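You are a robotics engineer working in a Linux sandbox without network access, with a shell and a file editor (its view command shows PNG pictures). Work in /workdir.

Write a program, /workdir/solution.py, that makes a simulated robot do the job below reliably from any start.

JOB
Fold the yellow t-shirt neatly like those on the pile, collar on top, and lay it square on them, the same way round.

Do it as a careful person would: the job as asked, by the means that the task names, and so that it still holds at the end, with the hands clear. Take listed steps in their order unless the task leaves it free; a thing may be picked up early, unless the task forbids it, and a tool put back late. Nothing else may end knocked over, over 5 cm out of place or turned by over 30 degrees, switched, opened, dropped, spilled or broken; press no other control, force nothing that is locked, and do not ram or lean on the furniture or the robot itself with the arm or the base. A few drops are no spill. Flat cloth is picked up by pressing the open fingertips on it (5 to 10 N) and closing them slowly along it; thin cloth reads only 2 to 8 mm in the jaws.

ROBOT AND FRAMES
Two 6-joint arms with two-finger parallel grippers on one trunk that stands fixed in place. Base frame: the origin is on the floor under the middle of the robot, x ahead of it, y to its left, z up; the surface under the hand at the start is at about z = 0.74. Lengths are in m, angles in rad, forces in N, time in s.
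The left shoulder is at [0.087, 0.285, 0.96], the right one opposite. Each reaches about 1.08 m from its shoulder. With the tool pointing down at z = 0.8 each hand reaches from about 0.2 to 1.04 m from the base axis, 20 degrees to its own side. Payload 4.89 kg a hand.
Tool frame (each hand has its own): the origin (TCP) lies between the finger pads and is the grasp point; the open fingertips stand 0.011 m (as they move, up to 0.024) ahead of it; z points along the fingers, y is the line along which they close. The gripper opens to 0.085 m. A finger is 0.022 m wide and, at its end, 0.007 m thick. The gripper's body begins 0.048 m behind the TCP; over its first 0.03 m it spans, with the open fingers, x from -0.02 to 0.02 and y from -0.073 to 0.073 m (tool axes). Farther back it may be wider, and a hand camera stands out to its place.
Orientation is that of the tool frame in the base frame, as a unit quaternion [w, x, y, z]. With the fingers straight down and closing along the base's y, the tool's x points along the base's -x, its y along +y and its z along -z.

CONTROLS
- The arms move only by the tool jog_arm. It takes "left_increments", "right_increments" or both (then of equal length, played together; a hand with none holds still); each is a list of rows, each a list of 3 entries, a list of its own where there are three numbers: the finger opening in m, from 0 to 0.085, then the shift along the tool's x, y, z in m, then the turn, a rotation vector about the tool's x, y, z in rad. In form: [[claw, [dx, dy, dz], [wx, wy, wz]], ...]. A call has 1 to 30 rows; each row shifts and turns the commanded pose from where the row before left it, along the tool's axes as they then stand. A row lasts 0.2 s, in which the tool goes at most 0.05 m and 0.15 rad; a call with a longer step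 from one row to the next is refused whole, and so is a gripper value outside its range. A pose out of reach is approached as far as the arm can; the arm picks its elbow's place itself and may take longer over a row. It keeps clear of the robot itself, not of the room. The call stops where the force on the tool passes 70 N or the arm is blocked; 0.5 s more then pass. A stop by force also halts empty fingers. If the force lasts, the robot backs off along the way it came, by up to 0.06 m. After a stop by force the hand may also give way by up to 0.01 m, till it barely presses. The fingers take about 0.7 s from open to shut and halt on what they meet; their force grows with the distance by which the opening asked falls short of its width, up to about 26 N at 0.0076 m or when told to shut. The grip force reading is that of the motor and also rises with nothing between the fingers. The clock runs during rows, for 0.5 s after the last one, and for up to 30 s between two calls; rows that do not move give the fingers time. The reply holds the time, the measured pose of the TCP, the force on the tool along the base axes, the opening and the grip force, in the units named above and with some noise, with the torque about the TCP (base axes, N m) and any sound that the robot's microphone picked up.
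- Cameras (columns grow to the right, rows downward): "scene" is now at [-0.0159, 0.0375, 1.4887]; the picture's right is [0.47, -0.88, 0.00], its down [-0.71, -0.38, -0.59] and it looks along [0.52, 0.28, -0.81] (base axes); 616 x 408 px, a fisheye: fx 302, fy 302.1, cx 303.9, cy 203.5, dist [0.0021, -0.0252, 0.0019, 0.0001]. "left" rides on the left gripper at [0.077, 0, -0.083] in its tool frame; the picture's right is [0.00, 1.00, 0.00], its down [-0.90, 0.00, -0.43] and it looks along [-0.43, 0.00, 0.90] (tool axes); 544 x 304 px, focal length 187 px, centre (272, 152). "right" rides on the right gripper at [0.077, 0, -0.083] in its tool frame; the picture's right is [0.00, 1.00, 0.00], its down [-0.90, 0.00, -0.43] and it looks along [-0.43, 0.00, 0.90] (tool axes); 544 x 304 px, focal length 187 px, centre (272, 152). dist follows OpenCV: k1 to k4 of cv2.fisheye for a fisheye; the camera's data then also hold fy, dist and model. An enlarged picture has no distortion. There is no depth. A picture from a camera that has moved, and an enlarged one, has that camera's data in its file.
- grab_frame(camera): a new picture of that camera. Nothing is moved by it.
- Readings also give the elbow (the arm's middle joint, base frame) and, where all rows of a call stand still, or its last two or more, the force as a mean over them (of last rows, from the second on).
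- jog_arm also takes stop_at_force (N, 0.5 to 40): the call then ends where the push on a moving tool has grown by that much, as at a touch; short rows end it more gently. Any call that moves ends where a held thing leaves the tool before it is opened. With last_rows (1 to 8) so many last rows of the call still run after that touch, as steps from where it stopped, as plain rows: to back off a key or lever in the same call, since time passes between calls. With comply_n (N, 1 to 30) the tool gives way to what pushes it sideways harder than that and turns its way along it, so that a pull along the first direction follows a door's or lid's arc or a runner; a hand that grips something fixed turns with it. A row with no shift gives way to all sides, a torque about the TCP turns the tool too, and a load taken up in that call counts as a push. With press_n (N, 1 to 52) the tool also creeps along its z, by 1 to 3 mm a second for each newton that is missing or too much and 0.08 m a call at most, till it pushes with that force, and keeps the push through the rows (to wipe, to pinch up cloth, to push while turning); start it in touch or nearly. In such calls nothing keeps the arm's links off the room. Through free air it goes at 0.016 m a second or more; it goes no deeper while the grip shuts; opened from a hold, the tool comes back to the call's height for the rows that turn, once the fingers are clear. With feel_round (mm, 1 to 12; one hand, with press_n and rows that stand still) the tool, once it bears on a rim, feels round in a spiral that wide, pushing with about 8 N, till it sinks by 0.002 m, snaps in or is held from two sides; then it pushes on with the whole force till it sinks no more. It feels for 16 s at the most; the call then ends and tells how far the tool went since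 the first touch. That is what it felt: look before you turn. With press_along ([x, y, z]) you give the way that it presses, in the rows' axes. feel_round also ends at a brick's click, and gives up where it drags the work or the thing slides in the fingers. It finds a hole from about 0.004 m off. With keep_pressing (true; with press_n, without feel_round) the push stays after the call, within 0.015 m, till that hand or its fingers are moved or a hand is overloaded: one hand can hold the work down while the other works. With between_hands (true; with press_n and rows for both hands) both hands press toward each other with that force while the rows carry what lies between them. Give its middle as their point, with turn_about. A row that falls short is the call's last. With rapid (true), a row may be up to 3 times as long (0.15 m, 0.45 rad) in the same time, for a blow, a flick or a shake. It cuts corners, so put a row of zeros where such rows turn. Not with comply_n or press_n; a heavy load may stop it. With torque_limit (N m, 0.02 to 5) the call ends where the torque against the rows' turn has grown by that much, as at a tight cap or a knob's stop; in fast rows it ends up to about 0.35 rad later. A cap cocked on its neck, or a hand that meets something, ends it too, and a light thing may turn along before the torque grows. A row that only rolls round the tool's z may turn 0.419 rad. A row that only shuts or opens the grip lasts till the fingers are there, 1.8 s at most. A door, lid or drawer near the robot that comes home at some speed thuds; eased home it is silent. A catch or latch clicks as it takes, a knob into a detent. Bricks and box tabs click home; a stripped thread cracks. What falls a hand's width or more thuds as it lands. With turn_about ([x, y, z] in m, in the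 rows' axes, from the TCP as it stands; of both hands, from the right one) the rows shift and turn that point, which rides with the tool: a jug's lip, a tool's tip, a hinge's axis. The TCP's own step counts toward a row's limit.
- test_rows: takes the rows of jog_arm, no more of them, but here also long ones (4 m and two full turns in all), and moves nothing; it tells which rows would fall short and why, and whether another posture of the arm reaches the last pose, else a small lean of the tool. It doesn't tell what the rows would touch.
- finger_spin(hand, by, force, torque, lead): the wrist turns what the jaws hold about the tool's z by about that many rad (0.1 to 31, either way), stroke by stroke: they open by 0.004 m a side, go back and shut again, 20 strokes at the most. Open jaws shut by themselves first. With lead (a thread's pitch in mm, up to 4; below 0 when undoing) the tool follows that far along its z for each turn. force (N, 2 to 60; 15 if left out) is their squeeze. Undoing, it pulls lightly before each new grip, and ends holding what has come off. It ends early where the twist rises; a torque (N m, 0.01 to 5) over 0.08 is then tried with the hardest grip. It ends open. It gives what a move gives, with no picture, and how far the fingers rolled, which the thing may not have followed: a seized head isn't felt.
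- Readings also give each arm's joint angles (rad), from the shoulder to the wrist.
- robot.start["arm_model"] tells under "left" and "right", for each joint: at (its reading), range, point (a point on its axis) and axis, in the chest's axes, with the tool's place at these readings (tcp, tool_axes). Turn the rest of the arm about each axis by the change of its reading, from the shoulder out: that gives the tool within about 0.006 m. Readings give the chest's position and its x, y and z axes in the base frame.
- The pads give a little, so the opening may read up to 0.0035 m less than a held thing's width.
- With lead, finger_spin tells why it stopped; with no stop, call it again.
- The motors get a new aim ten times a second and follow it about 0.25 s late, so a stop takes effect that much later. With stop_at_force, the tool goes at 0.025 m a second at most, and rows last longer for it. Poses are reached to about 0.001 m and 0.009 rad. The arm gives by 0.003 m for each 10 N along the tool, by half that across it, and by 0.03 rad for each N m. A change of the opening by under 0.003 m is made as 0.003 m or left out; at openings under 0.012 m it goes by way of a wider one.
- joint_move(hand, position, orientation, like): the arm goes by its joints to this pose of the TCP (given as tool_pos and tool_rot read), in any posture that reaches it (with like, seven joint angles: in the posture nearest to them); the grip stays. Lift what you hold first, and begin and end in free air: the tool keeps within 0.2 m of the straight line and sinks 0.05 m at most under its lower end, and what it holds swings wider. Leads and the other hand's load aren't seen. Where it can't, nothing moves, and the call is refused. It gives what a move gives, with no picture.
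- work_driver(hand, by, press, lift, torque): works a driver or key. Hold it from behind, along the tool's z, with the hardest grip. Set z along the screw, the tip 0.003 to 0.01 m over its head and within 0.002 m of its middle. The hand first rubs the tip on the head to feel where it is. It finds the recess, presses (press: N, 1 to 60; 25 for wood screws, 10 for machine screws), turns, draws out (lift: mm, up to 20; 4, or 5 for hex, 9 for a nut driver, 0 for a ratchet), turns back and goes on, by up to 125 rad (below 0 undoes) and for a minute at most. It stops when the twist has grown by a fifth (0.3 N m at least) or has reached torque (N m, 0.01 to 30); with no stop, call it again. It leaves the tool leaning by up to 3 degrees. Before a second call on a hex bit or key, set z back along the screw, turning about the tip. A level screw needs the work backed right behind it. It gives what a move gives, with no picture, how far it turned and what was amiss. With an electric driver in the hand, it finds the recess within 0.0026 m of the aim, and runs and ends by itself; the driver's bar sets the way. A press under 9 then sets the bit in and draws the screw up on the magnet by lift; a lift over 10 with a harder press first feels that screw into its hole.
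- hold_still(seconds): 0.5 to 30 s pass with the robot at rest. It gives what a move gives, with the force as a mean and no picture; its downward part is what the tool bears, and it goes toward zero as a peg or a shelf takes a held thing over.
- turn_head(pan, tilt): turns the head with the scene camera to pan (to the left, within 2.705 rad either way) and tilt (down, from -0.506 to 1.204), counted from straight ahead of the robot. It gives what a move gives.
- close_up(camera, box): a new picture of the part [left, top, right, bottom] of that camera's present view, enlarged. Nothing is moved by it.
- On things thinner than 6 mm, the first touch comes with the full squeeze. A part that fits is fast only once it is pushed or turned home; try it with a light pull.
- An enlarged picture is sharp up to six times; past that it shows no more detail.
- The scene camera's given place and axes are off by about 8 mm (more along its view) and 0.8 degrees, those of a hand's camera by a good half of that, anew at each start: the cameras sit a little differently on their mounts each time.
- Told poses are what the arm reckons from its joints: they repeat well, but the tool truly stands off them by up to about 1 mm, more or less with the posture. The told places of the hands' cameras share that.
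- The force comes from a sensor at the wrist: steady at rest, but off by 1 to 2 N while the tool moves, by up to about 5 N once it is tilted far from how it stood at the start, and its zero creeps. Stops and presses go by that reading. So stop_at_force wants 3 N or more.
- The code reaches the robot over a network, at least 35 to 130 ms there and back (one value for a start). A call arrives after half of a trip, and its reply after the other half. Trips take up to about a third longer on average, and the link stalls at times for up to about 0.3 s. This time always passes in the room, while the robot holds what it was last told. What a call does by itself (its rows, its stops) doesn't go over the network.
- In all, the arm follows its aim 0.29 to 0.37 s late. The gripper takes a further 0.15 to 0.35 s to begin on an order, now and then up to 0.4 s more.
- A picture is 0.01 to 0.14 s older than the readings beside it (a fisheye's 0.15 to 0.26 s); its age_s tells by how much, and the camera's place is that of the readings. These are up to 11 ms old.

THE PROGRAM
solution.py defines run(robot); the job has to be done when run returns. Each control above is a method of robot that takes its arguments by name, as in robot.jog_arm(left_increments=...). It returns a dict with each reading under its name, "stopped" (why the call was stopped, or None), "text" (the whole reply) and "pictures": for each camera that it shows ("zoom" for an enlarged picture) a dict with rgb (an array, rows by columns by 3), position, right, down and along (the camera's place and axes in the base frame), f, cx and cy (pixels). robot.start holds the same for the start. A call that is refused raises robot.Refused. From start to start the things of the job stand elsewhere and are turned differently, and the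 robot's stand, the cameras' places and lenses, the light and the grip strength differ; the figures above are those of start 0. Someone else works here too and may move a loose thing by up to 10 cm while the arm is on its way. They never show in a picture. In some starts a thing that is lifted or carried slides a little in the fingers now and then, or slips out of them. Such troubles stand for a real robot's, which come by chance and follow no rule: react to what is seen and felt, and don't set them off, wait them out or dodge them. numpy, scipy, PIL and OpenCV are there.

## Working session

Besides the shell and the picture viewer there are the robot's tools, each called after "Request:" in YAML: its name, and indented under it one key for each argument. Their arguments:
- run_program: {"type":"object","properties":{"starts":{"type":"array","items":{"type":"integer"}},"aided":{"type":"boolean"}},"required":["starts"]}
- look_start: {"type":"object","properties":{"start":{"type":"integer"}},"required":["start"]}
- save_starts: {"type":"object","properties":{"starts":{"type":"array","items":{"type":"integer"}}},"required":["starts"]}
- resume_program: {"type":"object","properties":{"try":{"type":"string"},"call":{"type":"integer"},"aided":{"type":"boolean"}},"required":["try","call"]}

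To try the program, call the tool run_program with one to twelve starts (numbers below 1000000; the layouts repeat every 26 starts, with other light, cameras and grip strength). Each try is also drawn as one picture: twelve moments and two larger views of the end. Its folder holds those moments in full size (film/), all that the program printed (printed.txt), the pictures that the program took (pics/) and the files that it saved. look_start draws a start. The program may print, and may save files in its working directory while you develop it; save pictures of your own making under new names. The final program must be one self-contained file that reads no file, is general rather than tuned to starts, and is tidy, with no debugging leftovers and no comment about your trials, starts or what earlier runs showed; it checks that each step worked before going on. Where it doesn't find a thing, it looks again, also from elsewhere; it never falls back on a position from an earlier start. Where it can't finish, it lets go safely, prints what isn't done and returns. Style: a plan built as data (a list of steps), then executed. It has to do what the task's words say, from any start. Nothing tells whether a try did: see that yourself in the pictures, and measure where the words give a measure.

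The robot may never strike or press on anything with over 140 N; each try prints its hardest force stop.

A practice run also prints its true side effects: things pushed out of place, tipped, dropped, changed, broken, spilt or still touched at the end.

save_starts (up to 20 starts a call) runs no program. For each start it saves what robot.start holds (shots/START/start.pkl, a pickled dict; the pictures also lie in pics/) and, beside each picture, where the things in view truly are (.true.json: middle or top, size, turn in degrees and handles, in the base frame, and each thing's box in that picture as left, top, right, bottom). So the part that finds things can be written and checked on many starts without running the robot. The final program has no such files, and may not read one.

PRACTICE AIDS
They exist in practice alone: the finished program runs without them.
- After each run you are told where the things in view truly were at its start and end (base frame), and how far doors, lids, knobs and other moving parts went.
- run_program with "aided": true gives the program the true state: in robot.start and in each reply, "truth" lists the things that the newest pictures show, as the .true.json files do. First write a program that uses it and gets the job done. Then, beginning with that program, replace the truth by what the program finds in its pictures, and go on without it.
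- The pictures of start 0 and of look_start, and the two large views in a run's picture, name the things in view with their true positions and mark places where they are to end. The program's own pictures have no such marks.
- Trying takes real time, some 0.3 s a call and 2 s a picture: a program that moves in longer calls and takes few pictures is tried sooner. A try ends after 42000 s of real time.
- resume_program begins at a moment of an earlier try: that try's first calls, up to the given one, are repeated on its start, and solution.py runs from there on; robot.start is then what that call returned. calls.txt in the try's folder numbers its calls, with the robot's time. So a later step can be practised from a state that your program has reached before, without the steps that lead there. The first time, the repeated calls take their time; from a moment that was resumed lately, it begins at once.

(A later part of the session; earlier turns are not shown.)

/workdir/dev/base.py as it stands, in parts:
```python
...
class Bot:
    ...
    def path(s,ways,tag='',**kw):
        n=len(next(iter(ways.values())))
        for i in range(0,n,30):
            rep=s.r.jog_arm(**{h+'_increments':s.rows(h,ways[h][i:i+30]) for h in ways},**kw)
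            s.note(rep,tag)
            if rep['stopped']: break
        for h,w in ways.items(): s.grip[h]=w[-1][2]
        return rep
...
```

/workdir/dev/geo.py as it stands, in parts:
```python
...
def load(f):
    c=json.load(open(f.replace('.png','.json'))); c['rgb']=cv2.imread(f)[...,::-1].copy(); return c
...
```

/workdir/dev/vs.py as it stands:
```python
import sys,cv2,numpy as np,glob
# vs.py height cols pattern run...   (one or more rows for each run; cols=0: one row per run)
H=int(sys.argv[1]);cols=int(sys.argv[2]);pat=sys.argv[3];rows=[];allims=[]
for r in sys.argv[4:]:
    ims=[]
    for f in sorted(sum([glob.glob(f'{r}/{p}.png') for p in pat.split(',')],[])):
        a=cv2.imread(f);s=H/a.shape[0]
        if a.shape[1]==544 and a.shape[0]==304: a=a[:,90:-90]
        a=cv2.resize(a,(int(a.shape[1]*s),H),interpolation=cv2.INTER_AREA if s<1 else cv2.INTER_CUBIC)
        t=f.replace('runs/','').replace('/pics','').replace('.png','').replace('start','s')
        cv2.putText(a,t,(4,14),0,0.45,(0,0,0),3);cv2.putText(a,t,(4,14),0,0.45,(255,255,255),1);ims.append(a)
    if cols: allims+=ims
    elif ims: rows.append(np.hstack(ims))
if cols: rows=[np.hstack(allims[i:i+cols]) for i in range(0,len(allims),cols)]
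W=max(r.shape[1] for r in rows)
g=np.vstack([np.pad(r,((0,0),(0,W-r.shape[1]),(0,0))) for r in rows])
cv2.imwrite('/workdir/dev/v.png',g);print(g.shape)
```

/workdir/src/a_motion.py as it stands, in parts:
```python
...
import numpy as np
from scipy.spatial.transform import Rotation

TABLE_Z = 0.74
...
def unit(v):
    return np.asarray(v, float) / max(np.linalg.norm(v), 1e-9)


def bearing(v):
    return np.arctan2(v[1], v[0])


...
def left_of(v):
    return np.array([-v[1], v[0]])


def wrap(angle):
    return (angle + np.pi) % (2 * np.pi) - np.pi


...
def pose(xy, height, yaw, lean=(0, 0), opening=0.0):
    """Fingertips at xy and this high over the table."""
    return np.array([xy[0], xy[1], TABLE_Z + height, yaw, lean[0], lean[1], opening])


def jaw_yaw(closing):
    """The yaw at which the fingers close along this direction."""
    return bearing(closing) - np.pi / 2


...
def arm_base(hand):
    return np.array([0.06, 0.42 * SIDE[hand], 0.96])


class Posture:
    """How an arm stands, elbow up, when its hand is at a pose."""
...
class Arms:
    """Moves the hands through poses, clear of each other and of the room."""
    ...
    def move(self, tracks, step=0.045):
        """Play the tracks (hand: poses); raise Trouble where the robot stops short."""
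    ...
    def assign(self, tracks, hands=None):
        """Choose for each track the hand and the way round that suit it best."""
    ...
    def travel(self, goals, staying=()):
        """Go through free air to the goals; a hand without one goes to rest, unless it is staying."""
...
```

View /workdir/dev/v.png

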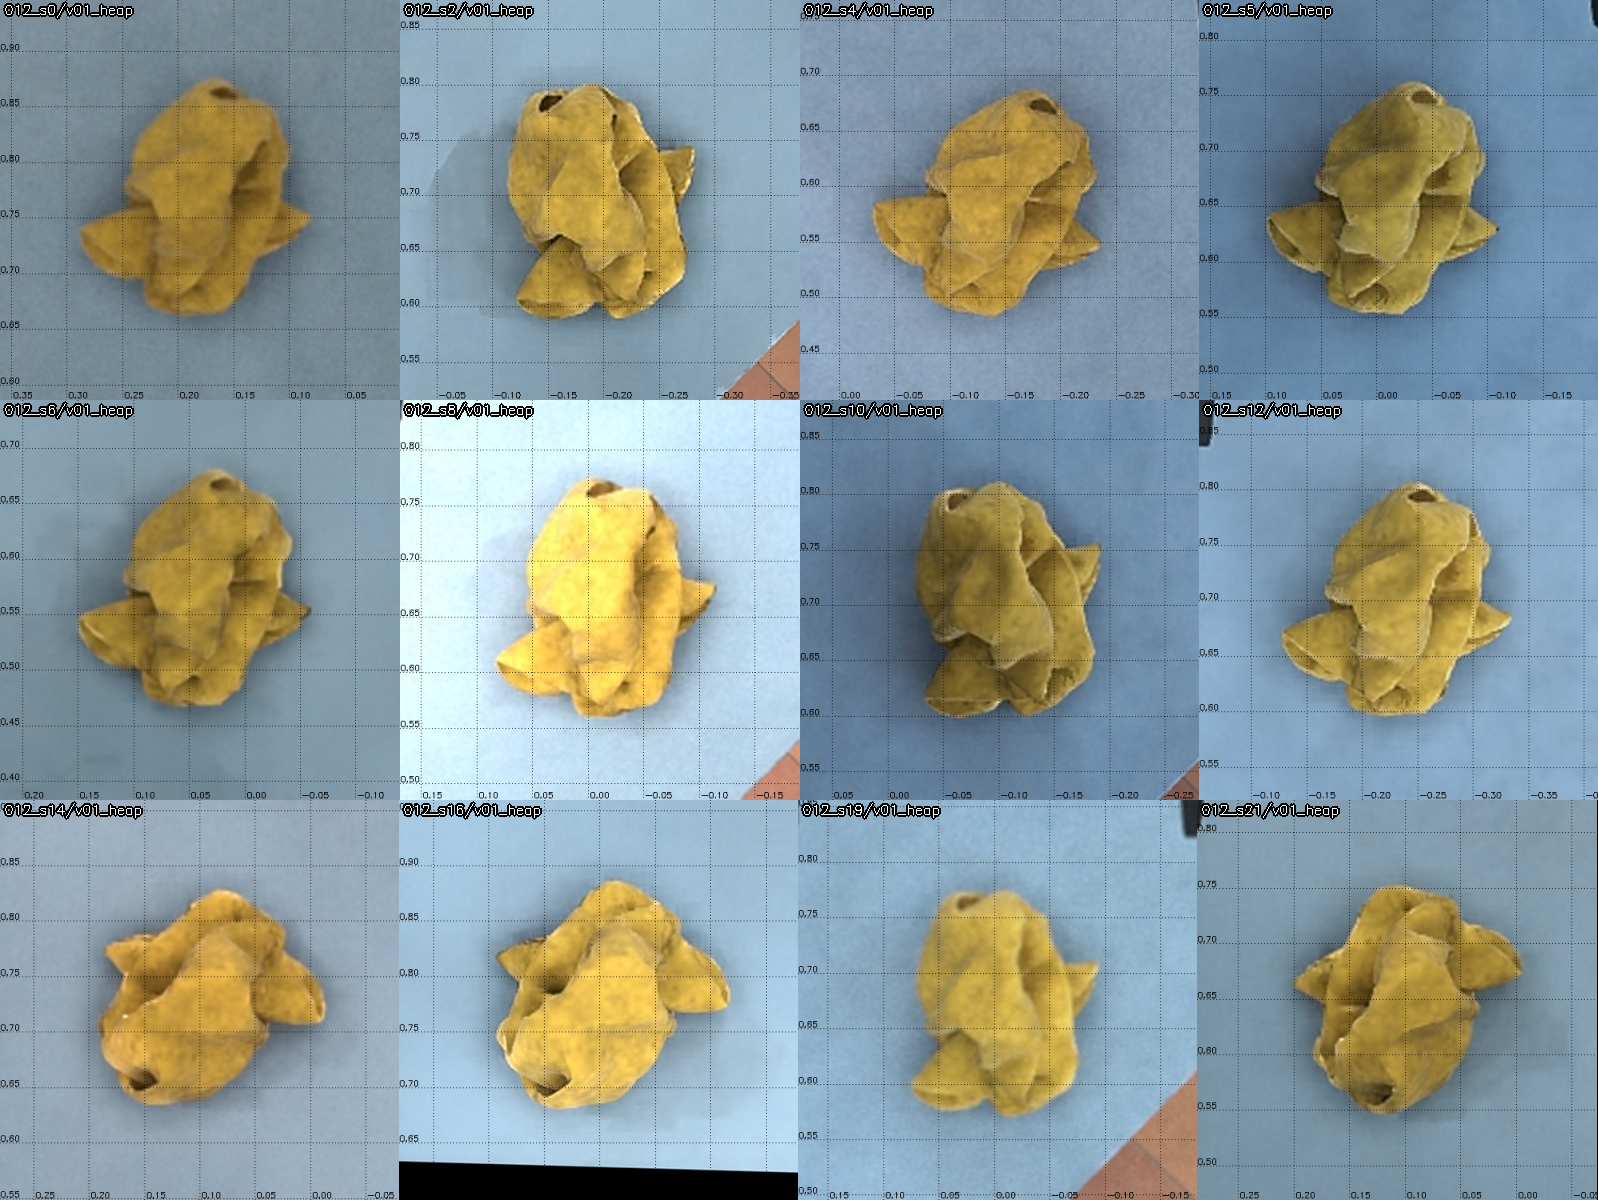

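```bash
cd /workdir; cat > src/b_vision.py <<'E'


# ---------------------------------------------------------------- pictures

def project(picture, points):
    """Column and row at which a picture shows these points."""
    x, y, z = (np.dot(points - picture["position"], picture[axis]) for axis in ("right", "down", "along"))
    if picture.get("model") == "fisheye":
        radius = np.hypot(x, y) + 1e-9
        angle = np.minimum(np.arctan2(radius, z), 1.5)
        scale = angle * np.polyval([*picture["dist"][::-1], 1], angle ** 2) / radius
    else:
        scale = 1 / np.maximum(z, 1e-3)
    return picture["cx"] + picture["f"] * scale * x, picture["cy"] + picture.get("fy", picture["f"]) * scale * y


def grown(mask, cells):
    """The mask grown by so many cells, or shrunk by a negative number."""
    if cells < 0:
        return ~grown(~mask, -cells)
    return cv2.distanceTransform((~mask).astype(np.uint8), cv2.DIST_L2, cv2.DIST_MASK_PRECISE) <= cells


def border(mask):
    """The outer border of the mask's largest patch, anticlockwise, as columns and rows."""
    contours, _ = cv2.findContours(mask.astype(np.uint8), cv2.RETR_EXTERNAL, cv2.CHAIN_APPROX_NONE)
    if not contours:
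        return np.zeros((0, 2), np.int32)
    return max(contours, key=cv2.contourArea)[::-1, 0]


def largest_patch(mask, convex=False):
    """The mask's largest patch with its holes filled."""
    patch, cells = np.zeros(mask.shape, np.uint8), border(mask)
    if len(cells):
        cv2.fillPoly(patch, [cv2.convexHull(cells.copy()) if convex else cells.copy()], 1)
    return patch > 0


class Map:
    """Pictures redrawn as one view from straight above; columns run along x and rows along y."""

    def __init__(self, pictures, centre, half, height=0.004, cell=0.002):
        self.pictures, self.cell, self.corner = pictures, cell, np.asarray(centre, float) - half
        ticks = np.arange(0, 2 * half, cell)
        self.xy = self.corner + np.dstack(np.meshgrid(ticks, ticks))
        points = np.dstack([self.xy, np.full(self.xy.shape[:2], TABLE_Z + height)])
        total, weights = np.zeros(points.shape, np.float32), np.zeros(points.shape[:2], np.float32)
        for picture in pictures:
            column, row = (a.astype(np.float32) for a in project(picture, points))
            rows, columns = picture["rgb"].shape[:2]
            margin = np.minimum(np.minimum(column, columns - 1 - column), np.minimum(row, rows - 1 - row))
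            weight = (np.maximum(margin, 0) / 100) ** 4
            total += weight[..., None] * cv2.remap(picture["rgb"], column, row, cv2.INTER_CUBIC)
            weights += weight
        self.seen = weights > 0
        self.rgb = total / np.maximum(weights, 1e-20)[..., None]
        red, green, blue = np.moveaxis(cv2.GaussianBlur(self.rgb, (0, 0), 0.7), 2, 0)
        self.yellow = (green - blue > 0.28 * green + 2) & (green > 0.62 * red)
        self.red = (red > 1.5 * green + 5) & (red > 1.4 * blue)
        self.blue = (blue > 1.06 * red) & (blue > 50)

    def at(self, layer, xy):
        """What a layer holds at these places; beyond the map, what it holds at its rim."""
        cells = np.round((np.asarray(xy) - self.corner) / self.cell).astype(int).clip(0, len(layer) - 1)
        return layer[cells[..., 1], cells[..., 0]]

    def grown(self, mask, distance):
        return grown(mask, distance / self.cell)

    def area(self, mask):
        return mask.sum() * self.cell ** 2

    def outline(self, mask, spacing=0.002):
        """The border of a patch as evenly spaced places, anticlockwise."""
        places = gaussian_filter1d(self.corner + self.cell * border(mask), 1.0, axis=0, mode="wrap")
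        places = np.vstack([places, places[:1]])
        run = np.r_[0, np.cumsum(np.linalg.norm(np.diff(places, axis=0), axis=1))]
        return np.column_stack([np.interp(np.arange(0, run[-1], spacing), run, c) for c in places.T])


class Room:
    """The table top, the heap and the pile, from a wide view."""

    def __init__(self, pictures):
        self.map = view = Map(pictures, [0.8, 0.0], 1.2, height=0.0, cell=0.005)
        top = view.grown(view.grown(view.blue & (view.xy[..., 0] > 0.15), -0.05), 0.05)
        self.table = largest_patch(top, convex=True)
        inside = view.grown(self.table, -0.015)
        shirt, pile = (largest_patch(view.grown(view.grown(mask & inside, -0.01), 0.01))
                       for mask in (view.yellow, view.red))
        self.shirt, self.pile = (self.place_of(mask, least) for mask, least in ((shirt, 0.006), (pile, 0.02)))

    def place_of(self, mask, least_area, height=0.04):
        if self.map.area(mask) < least_area:
            return None
        eye = np.array(self.map.pictures[0]["position"])
        return eye[:2] + (self.map.xy[mask].mean(0) - eye[:2]) * (1 - height / (eye[2] - TABLE_Z))

    def clearance(self, places):
        """How far each place is from the table's edge and from the pile."""
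        edge = cv2.distanceTransform(self.table.astype(np.uint8), cv2.DIST_L2, 5) * self.map.cell
        edge -= cv2.distanceTransform((~self.table).astype(np.uint8), cv2.DIST_L2, 5) * self.map.cell
        return np.minimum(self.map.at(edge, places), np.linalg.norm(places - self.pile, axis=-1) - 0.19)

    def work_place(self):
        """Where the middle of the hem should lie, with the shirt spread away from the robot."""
        spread = np.array([[x, side * y] for x, y in ((0, 0.16), (0.3, 0.23), (0.45, 0.2)) for side in (1, -1)])
        places = np.dstack(np.meshgrid(np.arange(0.36, 0.7, 0.01), np.arange(-0.3, 0.3, 0.01))).reshape(-1, 2)
        shortfall = np.maximum(0.035 - self.clearance(places[:, None] + spread).min(1), 0)
        return places[np.argmin(20 * shortfall + places[:, 0] + 0.3 * abs(places[:, 1]))]


def flaps(view, shirt):
    """What sticks out of the shirt, as tip and outward direction, the largest first."""
    bulk = view.grown(view.grown(shirt, -0.04), 0.04)
    if not bulk.any():
        bulk = view.grown(shirt, -0.015)
    reach = cv2.distanceTransform((~bulk).astype(np.uint8), cv2.DIST_L2, 5) * view.cell
    count, labels = cv2.connectedComponents((shirt & (reach > 0.004)).astype(np.uint8))
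    found = []
    for label in range(1, count):
        flap = labels == label
        tip = view.xy[flap & (reach > reach[flap].max() - 0.003)].mean(0)
        near = view.xy[shirt & (np.linalg.norm(view.xy - tip, axis=2) < 0.05)]
        found.append((reach[flap].sum(), tip, unit(tip - near.mean(0))))
    return [(tip, outward) for _, tip, outward in sorted(found, key=lambda flap: -flap[0])]


def notches(outline, spacing=0.002):
    """Pairs of outline indices: two corners, a collar's width apart, with a hollow between them."""
    count, arm = len(outline), 6
    before, after = outline - np.roll(outline, arm, 0), np.roll(outline, -arm, 0) - outline
    bend = wrap(bearing(after.T) - bearing(before.T))
    corners = np.flatnonzero((bend > 0.3) & (bend == maximum_filter1d(bend, 9, mode="wrap")))
    found = []
    for first, second in itertools.permutations(corners, 2):
        steps = (second - first) % count
        chord = outline[second] - outline[first]
        width = np.linalg.norm(chord)
        if not 0.06 < width < 0.135 or steps * spacing > 1.6 * width:
            continue
        depth = (outline[(first + np.arange(steps)) % count] - outline[first]) @ left_of(chord / width)
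        if depth.min() > -0.002 and 0.005 < depth.max() < 0.045:
            found.append((first, second))
    return found
E
sed -i 's/^from scipy.spatial.transform import Rotation/from scipy.ndimage import gaussian_filter1d, maximum_filter1d\nfrom scipy.spatial.transform import Rotation/' src/a_motion.py
cat > dev/lib.py <<'E'
"""offline helpers: src/ plus loading and drawing"""
import sys,glob,json,os
sys.path.insert(0,'/workdir/dev')
for _f in sorted(glob.glob('/workdir/src/[a-y]_*.py')): exec(compile(open(_f).read(),_f,'exec'))
from geo import load
np.set_printoptions(precision=3,suppress=True,linewidth=170)
class Draw:
    def __init__(s,view,size=500,rgb=None):
        s.v=view; s.n=size; a=(view.rgb if rgb is None else rgb).clip(0,255).astype(np.uint8)
        s.k=size/len(a); s.im=np.ascontiguousarray(cv2.resize(a.transpose(1,0,2)[::-1,::-1],(size,size),interpolation=cv2.INTER_CUBIC))
    def px(s,p):
        q=((np.asarray(p)[...,:2]-s.v.corner)/s.v.cell+0.5)*s.k
        return np.round(np.stack([s.n-q[...,1],s.n-q[...,0]],-1)-0.5).astype(np.int32)
    def dot(s,p,c=(255,0,0),r=3,t=None):
        cv2.circle(s.im,tuple(map(int,s.px(p))),r,c,-1)
        if t is not None: cv2.putText(s.im,str(t),tuple(map(int,s.px(p)+4)),0,0.45,c,1)
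        return s
    def line(s,ps,c=(255,0,0),closed=False): cv2.polylines(s.im,[s.px(np.array(ps))],closed,c,1); return s
    def mask(s,m,c=(255,0,0)):
        for k in cv2.findContours(m.astype(np.uint8),cv2.RETR_LIST,cv2.CHAIN_APPROX_NONE)[0]: s.line(s.v.corner+s.v.cell*k[:,0],c,True)
        return s
    def text(s,t,row=1):
        for c,w in(((0,0,0),3),((255,255,255),1)): cv2.putText(s.im,str(t),(4,16*row+14),0,0.45,c,w)
        return s
    def grid(s,step=0.1):
        for k in range(-15,20):
            c,r=s.px([k*step,k*step])
            if 0<=r<s.n: s.im[r,::5]=0; cv2.putText(s.im,f'{k*step:.2f}',(0,int(r)-2),0,0.33,(0,0,0),1)
            if 0<=c<s.n: s.im[::5,c]=0; cv2.putText(s.im,f'{k*step:.2f}',(int(c)+2,s.n-3),0,0.33,(0,0,0),1)
        return s
def sheet(ims,cols,name='/workdir/dev/v.png'):
    ims=[getattr(i,'im',i) for i in ims]; ims+= [np.zeros_like(ims[0])]*(-len(ims)%cols)
    cv2.imwrite(name,np.vstack([np.hstack(ims[i:i+cols]) for i in range(0,len(ims),cols)])[...,::-1])
E
cat > dev/t3.py <<'E'
exec(open('/workdir/dev/lib.py').read())
ims=[];im2=[]
for s in (0,2,4,5,6,8,10,12,14,16,19,21):
    r=Room([load(f'runs/012_start{s}/pics/007_scene.png')]); w=r.work_place()
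    print(s,r.shirt,r.pile,w)
    d=Draw(r.map,300).mask(r.table).dot(r.shirt).dot(r.pile,(0,255,0)).line(w+np.array([[0,.16],[.3,.23],[.45,.2],[.45,-.2],[.3,-.23],[0,-.16]]),(0,0,255),True).text(s)
    ims.append(d)
    v=Map([load(f'runs/012_start{s}/pics/010_zoom.png')],r.shirt,0.2)
    m=largest_patch(v.yellow & r.map.at(r.table,v.xy)); d=Draw(v,300).line(v.outline(m))
    O=v.outline(m); print('  ccw',np.sum(O[:,0]*np.roll(O[:,1],-1)-O[:,1]*np.roll(O[:,0],-1))>0)
    for i,(t,o) in enumerate(flaps(v,m)): d.dot(t,t=i).line([t,t+0.03*o])
    im2.append(d)
sheet(ims+im2,6)
E
python dev/t3.py
```

```text
0 [0.762 0.181] [ 0.681 -0.504] [0.53 0.  ]
  ccw True
2 [ 0.688 -0.181] [ 1.122 -0.628] [ 0.45 -0.08]
  ccw True
4 [ 0.573 -0.132] [ 0.48  -0.737] [0.36 0.  ]
  ccw True
5 [ 0.654 -0.006] [ 0.578 -0.685] [ 0.41 -0.02]
  ccw True
6 [0.57  0.034] [ 0.487 -0.664] [0.36 0.  ]
  ccw True
8 [ 0.659 -0.018] [ 1.125 -0.526] [0.47 0.04]
  ccw True
10 [ 0.675 -0.097] [ 1.084 -0.573] [ 0.43 -0.03]
  ccw True
12 [ 0.693 -0.21 ] [ 0.669 -0.868] [ 0.51 -0.15]
  ccw True
14 [0.746 0.084] [0.821 0.702] [0.36 0.  ]
  ccw True
16 [0.755 0.004] [0.778 0.608] [0.36 0.  ]
  ccw True
19 [0.678 0.007] [ 1.148 -0.437] [0.42 0.07]
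  ccw True
21 [0.641 0.101] [0.695 0.71 ] [0.36 0.  ]
  ccw True
```

View /workdir/dev/v.png

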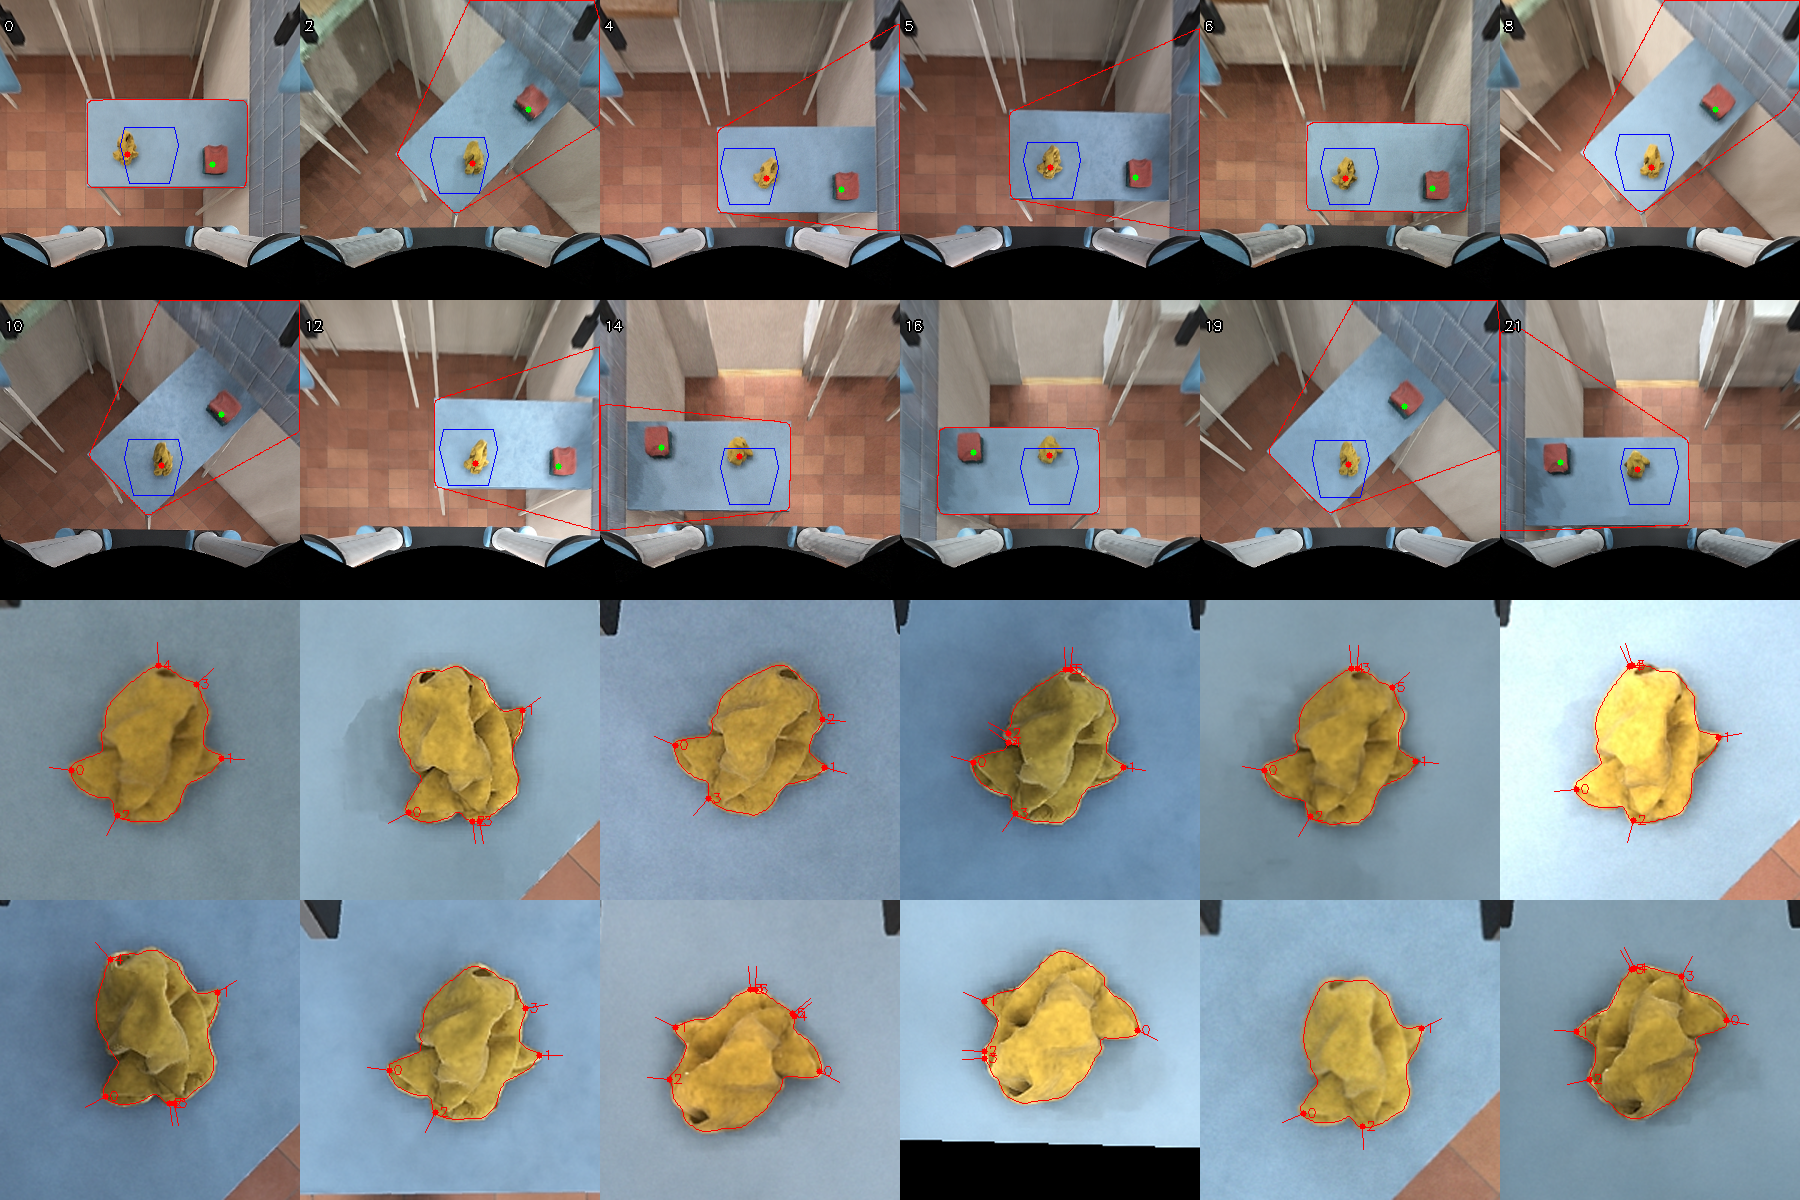

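```bash
cd /workdir; python - <<'E'
s=open('src/b_vision.py').read()
s=s.replace('''        top = view.grown(view.grown(view.blue & (view.xy[..., 0] > 0.15), -0.05), 0.05)
        self.table = largest_patch(top, convex=True)
''','''        top = largest_patch(view.grown(view.grown(view.blue & (view.xy[..., 0] > 0.15), -0.02), 0.02))
        self.table = largest_patch(view.grown(view.grown(top, 0.25), -0.25)) & largest_patch(top, convex=True)
''')
open('src/b_vision.py','w').write(s)
E
python dev/t3.py | grep -v ccw
cat > dev/y.py <<'E'
"""dev helpers on top of src/ (second generation)"""
import time,re
exec(open('/workdir/dev/lib.py').read())
T0=time.time()
def log(*a):
    with open('log.txt','a') as f: print(f'[{time.time()-T0:5.0f}]',*a,file=f)
def START(): return int(re.search(r'start(\d+)',os.getcwd()).group(1))
class Spy:
    def __init__(s,r): s.r=r; s.start=r.start; s.Refused=r.Refused; s.tee=None; s.truth={}; s.n=0; s.see(r.start)
    def see(s,rep):
        for t in rep.get('truth') or []:
            s.truth[t['name']]=t
            if 'yellow' in t['name']: s.tee=t
    def __getattr__(s,n):
        f=getattr(s.r,n)
        def g(**k):
            rep=f(**k); s.see(rep); s.n+=1
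            if n in('jog_arm','hold_still'):
                log(f"#{s.n} t={rep.get('time_s')}",*[f"{h[0]}:{np.array(rep.get(h+'_tool_pos'))} F{rep.get(h+'_wrist_force')} w{rep.get(h+'_grip_width')}" for h in SIDE],rep['stopped'] or '')
            return rep
        return g
NS=[0]
def save(name,im):
    NS[0]+=1; cv2.imwrite(f'v{NS[0]:02d}_{name}.png',np.ascontiguousarray(getattr(im,'im',im)[...,::-1]))
def shot(robot,name,P,half=0.22,cam='scene'):
    p=robot.grab_frame(camera=cam)['pictures'][cam]; u=project(p,np.array(P)); H,W=p['rgb'].shape[:2]
    k=half*p['f']/np.linalg.norm(np.array(P)-p['position'])
    box=[max(0,u[0]-k),max(0,u[1]-k),min(W,u[0]+k),min(H,u[1]+k)]
    if box[2]-box[0]<10 or box[3]-box[1]<10: save(name,p['rgb']); return p
    z=robot.close_up(camera=cam,box=[int(b) for b in box])['pictures']['zoom']; save(name,z['rgb']); return z
def act(arms,tracks,cuts=(),hook=None,hands=None,step=0.045):
    opt,fault=arms.assign(tracks,hands); log('assign',{h:p[0] for h,p in opt.items()},'fault',round(fault,3))
    arms.travel({h:p[0] for h,p in opt.items()})
    b=[1]+list(cuts)+[len(tracks[0])]
    for i,j in zip(b,b[1:]):
        arms.move({h:list(p[i:j]) for h,p in opt.items()},step)
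        if hook and j<len(tracks[0]): hook(j,opt)
    return opt
def guarded(f):
    def run(robot):
        try: f(robot)
        except Exception:
            import traceback; log(traceback.format_exc()); print('EXC',traceback.format_exc().splitlines()[-1])
    return run
def view_pose(hand,spot,distance=0.35):
    outward=unit(spot-arm_base(hand)[:2])
    for lean in np.arange(0,1.2,0.05):
        p=pose(spot-distance*np.sin(lean)*outward,distance*np.cos(lean),0,lean*outward,0.085)
        if Posture(hand,p).stretch<=STRETCH: break
    return p
def look(robot,arms,room,centre,depth,name=None,half=0.32,height=0.004):
    centre=np.array(centre); hand='left' if centre[1]>0 else 'right'
    spots=[centre] if depth<0.15 else [centre+[s*(depth-0.12),0] for s in(-1,1)]
    pics=[]
    for spot in spots:
        arms.travel({hand:view_pose(hand,spot)})
        pics.append(robot.close_up(camera=hand,box=[122,0,422,168])['pictures']['zoom'])
    v=Map(pics,centre,half,height); m=largest_patch(v.yellow&room.map.at(room.table,v.xy)); O=v.outline(m)
    import pickle; pickle.dump((pics,centre,robot.tee),open(f'look{NS[0]+1:02d}_{name}.pkl','wb'))
    d=Draw(v,640).grid()
    if robot.tee:
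        for j,p in enumerate(robot.tee['own_corners']): d.dot(p,r=1,t=j)
        d.dot(robot.tee['neck'],(0,0,255),2)
    return v,m,O,d
E
cat > solution.py <<'E'
exec(open('/workdir/dev/y.py').read())
# first shoulder arc, second shoulder arc, hang height, opening, inset
V={0:(0.03,0.10,0.46,0.03,0.012),2:(0.06,0.13,0.46,0.03,0.012),4:(0.09,0.09,0.46,0.03,0.012),5:(0.03,0.16,0.40,0.03,0.012),
   6:(0.06,0.10,0.40,0.03,0.012),8:(0.09,0.16,0.46,0.03,0.012),10:(0.06,0.06,0.52,0.03,0.012),12:(0.06,0.12,0.46,0.04,0.016),
   14:(0.045,0.11,0.46,0.03,0.012),16:(0.075,0.14,0.52,0.03,0.012),19:(0.12,0.12,0.46,0.03,0.012),21:(0.06,0.17,0.46,0.03,0.012)}
@guarded
def run(robot):
    a1,a2,H,op,inset=V[START()%26]
    robot=Spy(robot); arms=Arms(robot)
    arms.travel({h:pose([0.62,0.3*SIDE[h]],0.56,0,(1.0,0),0.085) for h in SIDE})
    robot.turn_head(pan=0,tilt=0.85); room=Room([robot.grab_frame(camera='scene')['pictures']['scene']]); W=room.work_place()
    v,m,O,d=look(robot,arms,room,room.shirt,0.13,'heap')
    L,u=flaps(v,m)[0]; g=L-0.010*u; y=jaw_yaw(left_of(u)); log('tip',L,u,robot.tee['own_corners'])
    dd=np.array([0,1.]); P=lambda s:W+[0.14,s-0.25]
    best=None
    for k in(-1,0,1):
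        turn=wrap(bearing(dd)-bearing(u)+0.3)+2*np.pi*k
        if abs(turn)>4: continue
        y2=y+turn; h1=0.44
        t=[pose(g,0.14,y,opening=0.04),pose(g,0.02,y,opening=0.04),pose(g,0.001,y,opening=0.04),pose(g,0.001,y),pose(g-0.03*u,0.236,y),
           pose((g+P(0.03))/2,0.40,(y+y2)/2),pose(P(0.03),h1+0.015,y2),pose(P(0.03),h1-0.025,y2),pose(P(0.18),0.6*h1-0.005,y2),pose(P(0.45),0.036,y2),pose(P(0.48),0.012,y2),
           pose(P(0.48),0.012,y2,opening=0.04),pose(P(0.50),0.12,y2,opening=0.04)]
        f=arms.assign([t])[1]+0.001*abs(turn)
        if best is None or f<best[0]: best=f,t
    act(arms,[best[1]])
    c=P(0.26); depth=0.14
    for arc in(a1,a2):
        v,m,O,d=look(robot,arms,room,c,depth,'before')
        N=notches(O); neck=np.array(robot.tee['neck'][:2])
        for i,j in N: d.line([O[i],O[j]],(0,255,0))
        if N: i,j=min(N,key=lambda n:np.linalg.norm((O[n[0]]+O[n[1]])/2-neck)+0.5*abs(np.linalg.norm(O[n[0]]-O[n[1]])-0.11))
        if not N or np.linalg.norm((O[i]+O[j])/2-neck)>0.05: save('look',d.text('no collar')); return
        n=len(O); k=int(arc/0.002); G=[]
        for e in(j+k,i-k):
            tan=unit(O[(e+5)%n]-O[(e-5)%n]); G.append((O[e%n]+inset*left_of(tan),-left_of(tan)))
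            d.dot(G[-1][0],(255,0,255)).line([G[-1][0],G[-1][0]+0.03*G[-1][1]],(255,0,255))
        save('look',d.text(f'arc {arc} H{H}'))
        mid=(G[0][0]+G[1][0])/2; w=np.linalg.norm(G[0][0]-G[1][0])/2; up=-left_of(unit(G[0][0]-G[1][0]))
        flip=up[0]<0; turn=wrap((np.pi if flip else 0)-bearing(up)); R=lambda a,vv:np.array([[np.cos(a),-np.sin(a)],[np.sin(a),np.cos(a)]])@vv
        Ln=0.435-0.42*arc-inset; tr=[]
        for g,out in G:
            y=jaw_yaw(out); y2=y+turn; off=R(turn,g-mid); Q=lambda s:W+[s,0]+off
            tr.append([pose(g,0.12,y,opening=op),pose(g,0.015,y,opening=op),pose(g,0.001,y,opening=op),pose(g,0.001,y),pose(g-0.03*up,0.2,y),
              pose(Q(0.0),H,y2),pose(Q(0.0),min(H,Ln+0.01),y2),pose(Q(0.12),Ln-0.10,y2),pose(Q(Ln-0.05),0.05,y2),pose(Q(Ln),0.012,y2),pose(Q(Ln),0.012,y2,opening=0.025),pose(Q(Ln+0.025),0.03,y2,opening=0.025),pose(Q(Ln+0.025),0.12,y2,opening=0.025)])
        act(arms,tr,[6],lambda j,opt:shot(robot,'hang',[*W,1.0],0.33))
        c=W+[0.22,0]; depth=0.26
    v,m,O,d=look(robot,arms,room,c,depth,'end'); save('look',d)
E
cat > dev/dry.py <<'E'
"""kinematic dry run: pictures are rendered from nothing, so only for syntax"""
import ast,sys; ast.parse(open('/workdir/solution.py').read()); exec(open('/workdir/solution.py').read()); print('ok')
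E
python dev/dry.py
```

```text
0 [0.762 0.181] [ 0.681 -0.504] [0.53 0.  ]
2 [ 0.688 -0.181] [ 1.122 -0.628] [ 0.49 -0.05]
4 [ 0.573 -0.132] [ 0.48  -0.737] [ 0.36 -0.01]
5 [ 0.654 -0.006] [ 0.578 -0.685] [ 0.43 -0.03]
6 [0.57  0.034] [ 0.487 -0.664] [0.36 0.  ]
8 [ 0.659 -0.018] [ 1.125 -0.526] [0.49 0.06]
10 [ 0.675 -0.097] [ 1.084 -0.573] [0.47 0.  ]
12 [ 0.693 -0.21 ] [ 0.669 -0.868] [ 0.53 -0.14]
14 [0.746 0.084] [0.821 0.702] [0.36 0.  ]
16 [0.755 0.004] [0.778 0.608] [0.36 0.  ]
19 [0.678 0.007] [ 1.148 -0.437] [0.49 0.15]
21 [0.641 0.101] [0.695 0.71 ] [0.36 0.  ]
ok
```

Request:
run_program:
  starts: [0,2,4,5,6,8,10,12,14,16,19,21]
  aided: true

```text
start 0: the program ran to its end; ended at 27 s after 10 calls; force stops 0; side effects: none; picture: runs/013_start0/film.png
truly, at the start (base frame, m): yellow t-shirt middle [0.766, 0.18, 0.774], its own corners (two of the hem, then the upper outer ends) [[0.749, 0.148, 0.741], [0.75, 0.207, 0.741], [0.722, 0.27, 0.741], [0.817, 0.136, 0.741]], the middle of its top edge [0.763, 0.211, 0.803], 18% lying open
truly, at the end (base frame, m): yellow t-shirt middle [0.683, -0.012, 0.755], its own corners (two of the hem, then the upper outer ends) [[0.641, -0.161, 0.742], [0.657, -0.038, 0.741], [0.669, 0.225, 0.741], [0.671, -0.203, 0.763]], the middle of its top edge [0.604, 0.044, 0.742], 36% lying open
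EXC <run_path>.Trouble: no clear way for the arms

start 2: the program ran to its end; ended at 66 s after 28 calls; force stops 0; side effects: none; picture: runs/013_start2/film.png
truly, at the start (base frame, m): yellow t-shirt middle [0.696, -0.197, 0.774], its own corners (two of the hem, then the upper outer ends) [[0.702, -0.233, 0.741], [0.667, -0.185, 0.741], [0.606, -0.153, 0.741], [0.763, -0.201, 0.741]], the middle of its top edge [0.675, -0.175, 0.803], 17% lying open
truly, at the end (base frame, m): yellow t-shirt middle [0.776, -0.094, 0.749], its own corners (two of the hem, then the upper outer ends) [[0.678, -0.261, 0.76], [0.551, -0.085, 0.749], [0.791, 0.169, 0.747], [0.802, -0.265, 0.742]], the middle of its top edge [0.904, -0.048, 0.742], 65% lying open

start 4: the program ran to its end; ended at 27 s after 10 calls; force stops 0; side effects: none; picture: runs/013_start4/film.png
truly, at the start (base frame, m): yellow t-shirt middle [0.588, -0.145, 0.774], its own corners (two of the hem, then the upper outer ends) [[0.564, -0.172, 0.741], [0.579, -0.115, 0.741], [0.566, -0.047, 0.741], [0.627, -0.199, 0.741]], the middle of its top edge [0.592, -0.114, 0.803], 17% lying open
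truly, at the end (base frame, m): yellow t-shirt middle [0.512, -0.019, 0.752], its own corners (two of the hem, then the upper outer ends) [[0.436, -0.248, 0.756], [0.486, -0.061, 0.742], [0.496, 0.211, 0.747], [0.574, -0.172, 0.741]], the middle of its top edge [0.561, 0.075, 0.742], 49% lying open

start 5: the program ran to its end; ended at 70 s after 28 calls; force stops 0; side effects: none; picture: runs/013_start5/film.png
truly, at the start (base frame, m): yellow t-shirt middle [0.656, -0.02, 0.774], its own corners (two of the hem, then the upper outer ends) [[0.635, -0.051, 0.741], [0.642, 0.008, 0.741], [0.62, 0.073, 0.741], [0.702, -0.069, 0.741]], the middle of its top edge [0.655, 0.01, 0.803], 18% lying open
truly, at the end (base frame, m): yellow t-shirt middle [0.671, -0.037, 0.744], its own corners (two of the hem, then the upper outer ends) [[0.461, -0.215, 0.747], [0.441, 0.091, 0.75], [0.767, 0.209, 0.746], [0.757, -0.139, 0.741]], the middle of its top edge [0.868, -0.027, 0.742], 94% lying open

start 6: the program ran to its end; ended at 69 s after 28 calls; force stops 0; side effects: none; picture: runs/013_start6/film.png
truly, at the start (base frame, m): yellow t-shirt middle [0.563, 0.04, 0.774], its own corners (two of the hem, then the upper outer ends) [[0.545, 0.008, 0.741], [0.547, 0.067, 0.741], [0.52, 0.13, 0.741], [0.613, -0.005, 0.741]], the middle of its top edge [0.561, 0.071, 0.803], 17% lying open
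truly, at the end (base frame, m): yellow t-shirt middle [0.597, -0.007, 0.745], its own corners (two of the hem, then the upper outer ends) [[0.397, -0.167, 0.742], [0.377, 0.112, 0.742], [0.66, 0.202, 0.749], [0.652, -0.165, 0.76]], the middle of its top edge [0.794, 0.002, 0.742], 88% lying open

start 8: the program ran to its end; ended at 45 s after 19 calls; force stops 0; side effects: none; picture: runs/013_start8/film.png
truly, at the start (base frame, m): yellow t-shirt middle [0.665, -0.011, 0.774], its own corners (two of the hem, then the upper outer ends) [[0.657, -0.046, 0.741], [0.643, 0.011, 0.741], [0.599, 0.064, 0.741], [0.726, -0.04, 0.741]], the middle of its top edge [0.654, 0.018, 0.803], 17% lying open
truly, at the end (base frame, m): yellow t-shirt middle [0.786, 0.054, 0.755], its own corners (two of the hem, then the upper outer ends) [[0.737, -0.11, 0.761], [0.692, -0.002, 0.762], [0.833, 0.242, 0.763], [0.728, -0.063, 0.741]], the middle of its top edge [0.86, 0.096, 0.742], 40% lying open

start 10: the program ran to its end; ended at 77 s after 28 calls; force stops 0; side effects: none; picture: runs/013_start10/film.png
truly, at the start (base frame, m): yellow t-shirt middle [0.705, -0.101, 0.774], its own corners (two of the hem, then the upper outer ends) [[0.711, -0.137, 0.741], [0.675, -0.089, 0.741], [0.615, -0.058, 0.741], [0.772, -0.104, 0.741]], the middle of its top edge [0.684, -0.079, 0.803], 17% lying open
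truly, at the end (base frame, m): yellow t-shirt middle [0.707, -0.013, 0.747], its own corners (two of the hem, then the upper outer ends) [[0.5, -0.153, 0.748], [0.491, 0.114, 0.745], [0.746, 0.164, 0.744], [0.773, -0.188, 0.754]], the middle of its top edge [0.903, 0.0, 0.742], 85% lying open

start 12: the program ran to its end; ended at 49 s after 19 calls; force stops 0; side effects: none; picture: runs/013_start12/film.png
truly, at the start (base frame, m): yellow t-shirt middle [0.701, -0.233, 0.774], its own corners (two of the hem, then the upper outer ends) [[0.683, -0.265, 0.741], [0.684, -0.206, 0.741], [0.656, -0.143, 0.741], [0.751, -0.277, 0.741]], the middle of its top edge [0.697, -0.202, 0.803], 18% lying open
truly, at the end (base frame, m): yellow t-shirt middle [0.891, -0.197, 0.754], its own corners (two of the hem, then the upper outer ends) [[0.773, -0.295, 0.752], [0.799, -0.246, 0.749], [0.87, -0.002, 0.757], [0.919, -0.385, 0.745]], the middle of its top edge [0.914, -0.139, 0.758], 33% lying open

start 14: the program ran to its end; ended at 80 s after 29 calls; force stops 0; side effects: none; picture: runs/013_start14/film.png
truly, at the start (base frame, m): yellow t-shirt middle [0.729, 0.1, 0.774], its own corners (two of the hem, then the upper outer ends) [[0.758, 0.123, 0.741], [0.734, 0.068, 0.741], [0.737, 0.0, 0.741], [0.7, 0.159, 0.741]], the middle of its top edge [0.721, 0.07, 0.803], 17% lying open
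truly, at the end (base frame, m): yellow t-shirt middle [0.599, -0.022, 0.747], its own corners (two of the hem, then the upper outer ends) [[0.396, -0.163, 0.752], [0.374, 0.08, 0.744], [0.67, 0.146, 0.741], [0.699, -0.125, 0.741]], the middle of its top edge [0.786, -0.012, 0.742], 80% lying open

start 16: the program ran to its end; ended at 72 s after 29 calls; force stops 0; side effects: none; picture: runs/013_start16/film.png
truly, at the start (base frame, m): yellow t-shirt middle [0.779, 0.001, 0.774], its own corners (two of the hem, then the upper outer ends) [[0.805, 0.027, 0.741], [0.788, -0.029, 0.741], [0.798, -0.097, 0.741], [0.743, 0.057, 0.741]], the middle of its top edge [0.774, -0.029, 0.803], 17% lying open
truly, at the end (base frame, m): yellow t-shirt middle [0.571, -0.009, 0.747], its own corners (two of the hem, then the upper outer ends) [[0.532, -0.251, 0.742], [0.729, -0.148, 0.742], [0.728, 0.186, 0.749], [0.363, -0.054, 0.744]], the middle of its top edge [0.497, 0.16, 0.742], 81% lying open

start 19: the program ran to its end; ended at 55 s after 19 calls; force stops 0; side effects: none; picture: runs/013_start19/film.png
truly, at the start (base frame, m): yellow t-shirt middle [0.676, -0.003, 0.774], its own corners (two of the hem, then the upper outer ends) [[0.677, -0.04, 0.741], [0.648, 0.012, 0.741], [0.593, 0.052, 0.741], [0.742, -0.016, 0.741]], the middle of its top edge [0.658, 0.022, 0.803], 17% lying open
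truly, at the end (base frame, m): yellow t-shirt middle [0.79, 0.105, 0.75], its own corners (two of the hem, then the upper outer ends) [[0.738, -0.017, 0.777], [0.707, 0.034, 0.767], [0.856, 0.333, 0.767], [0.858, -0.09, 0.744]], the middle of its top edge [0.816, 0.149, 0.757], 48% lying open

start 21: the program ran to its end; ended at 33 s after 11 calls; force stops 0; side effects: none; picture: runs/013_start21/film.png
truly, at the start (base frame, m): yellow t-shirt middle [0.649, 0.107, 0.774], its own corners (two of the hem, then the upper outer ends) [[0.666, 0.139, 0.741], [0.665, 0.08, 0.741], [0.693, 0.017, 0.741], [0.598, 0.151, 0.741]], the middle of its top edge [0.652, 0.076, 0.803], 18% lying open
truly, at the end (base frame, m): yellow t-shirt middle [0.529, -0.017, 0.758], its own corners (two of the hem, then the upper outer ends) [[0.511, -0.185, 0.742], [0.469, -0.071, 0.742], [0.499, 0.218, 0.741], [0.571, -0.184, 0.752]], the middle of its top edge [0.501, 0.016, 0.768], 28% lying open
```

```bash
cd /workdir; python dev/vs.py 330 0 'v*' runs/013_start{5,6,10,14,2}; cp dev/v.png dev/v1.png;  python dev/vs.py 330 6 'v*' runs/013_start{16,8,12,19,4,21}
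```

```text
(1650, 1650, 3)
(990, 1980, 3)
```

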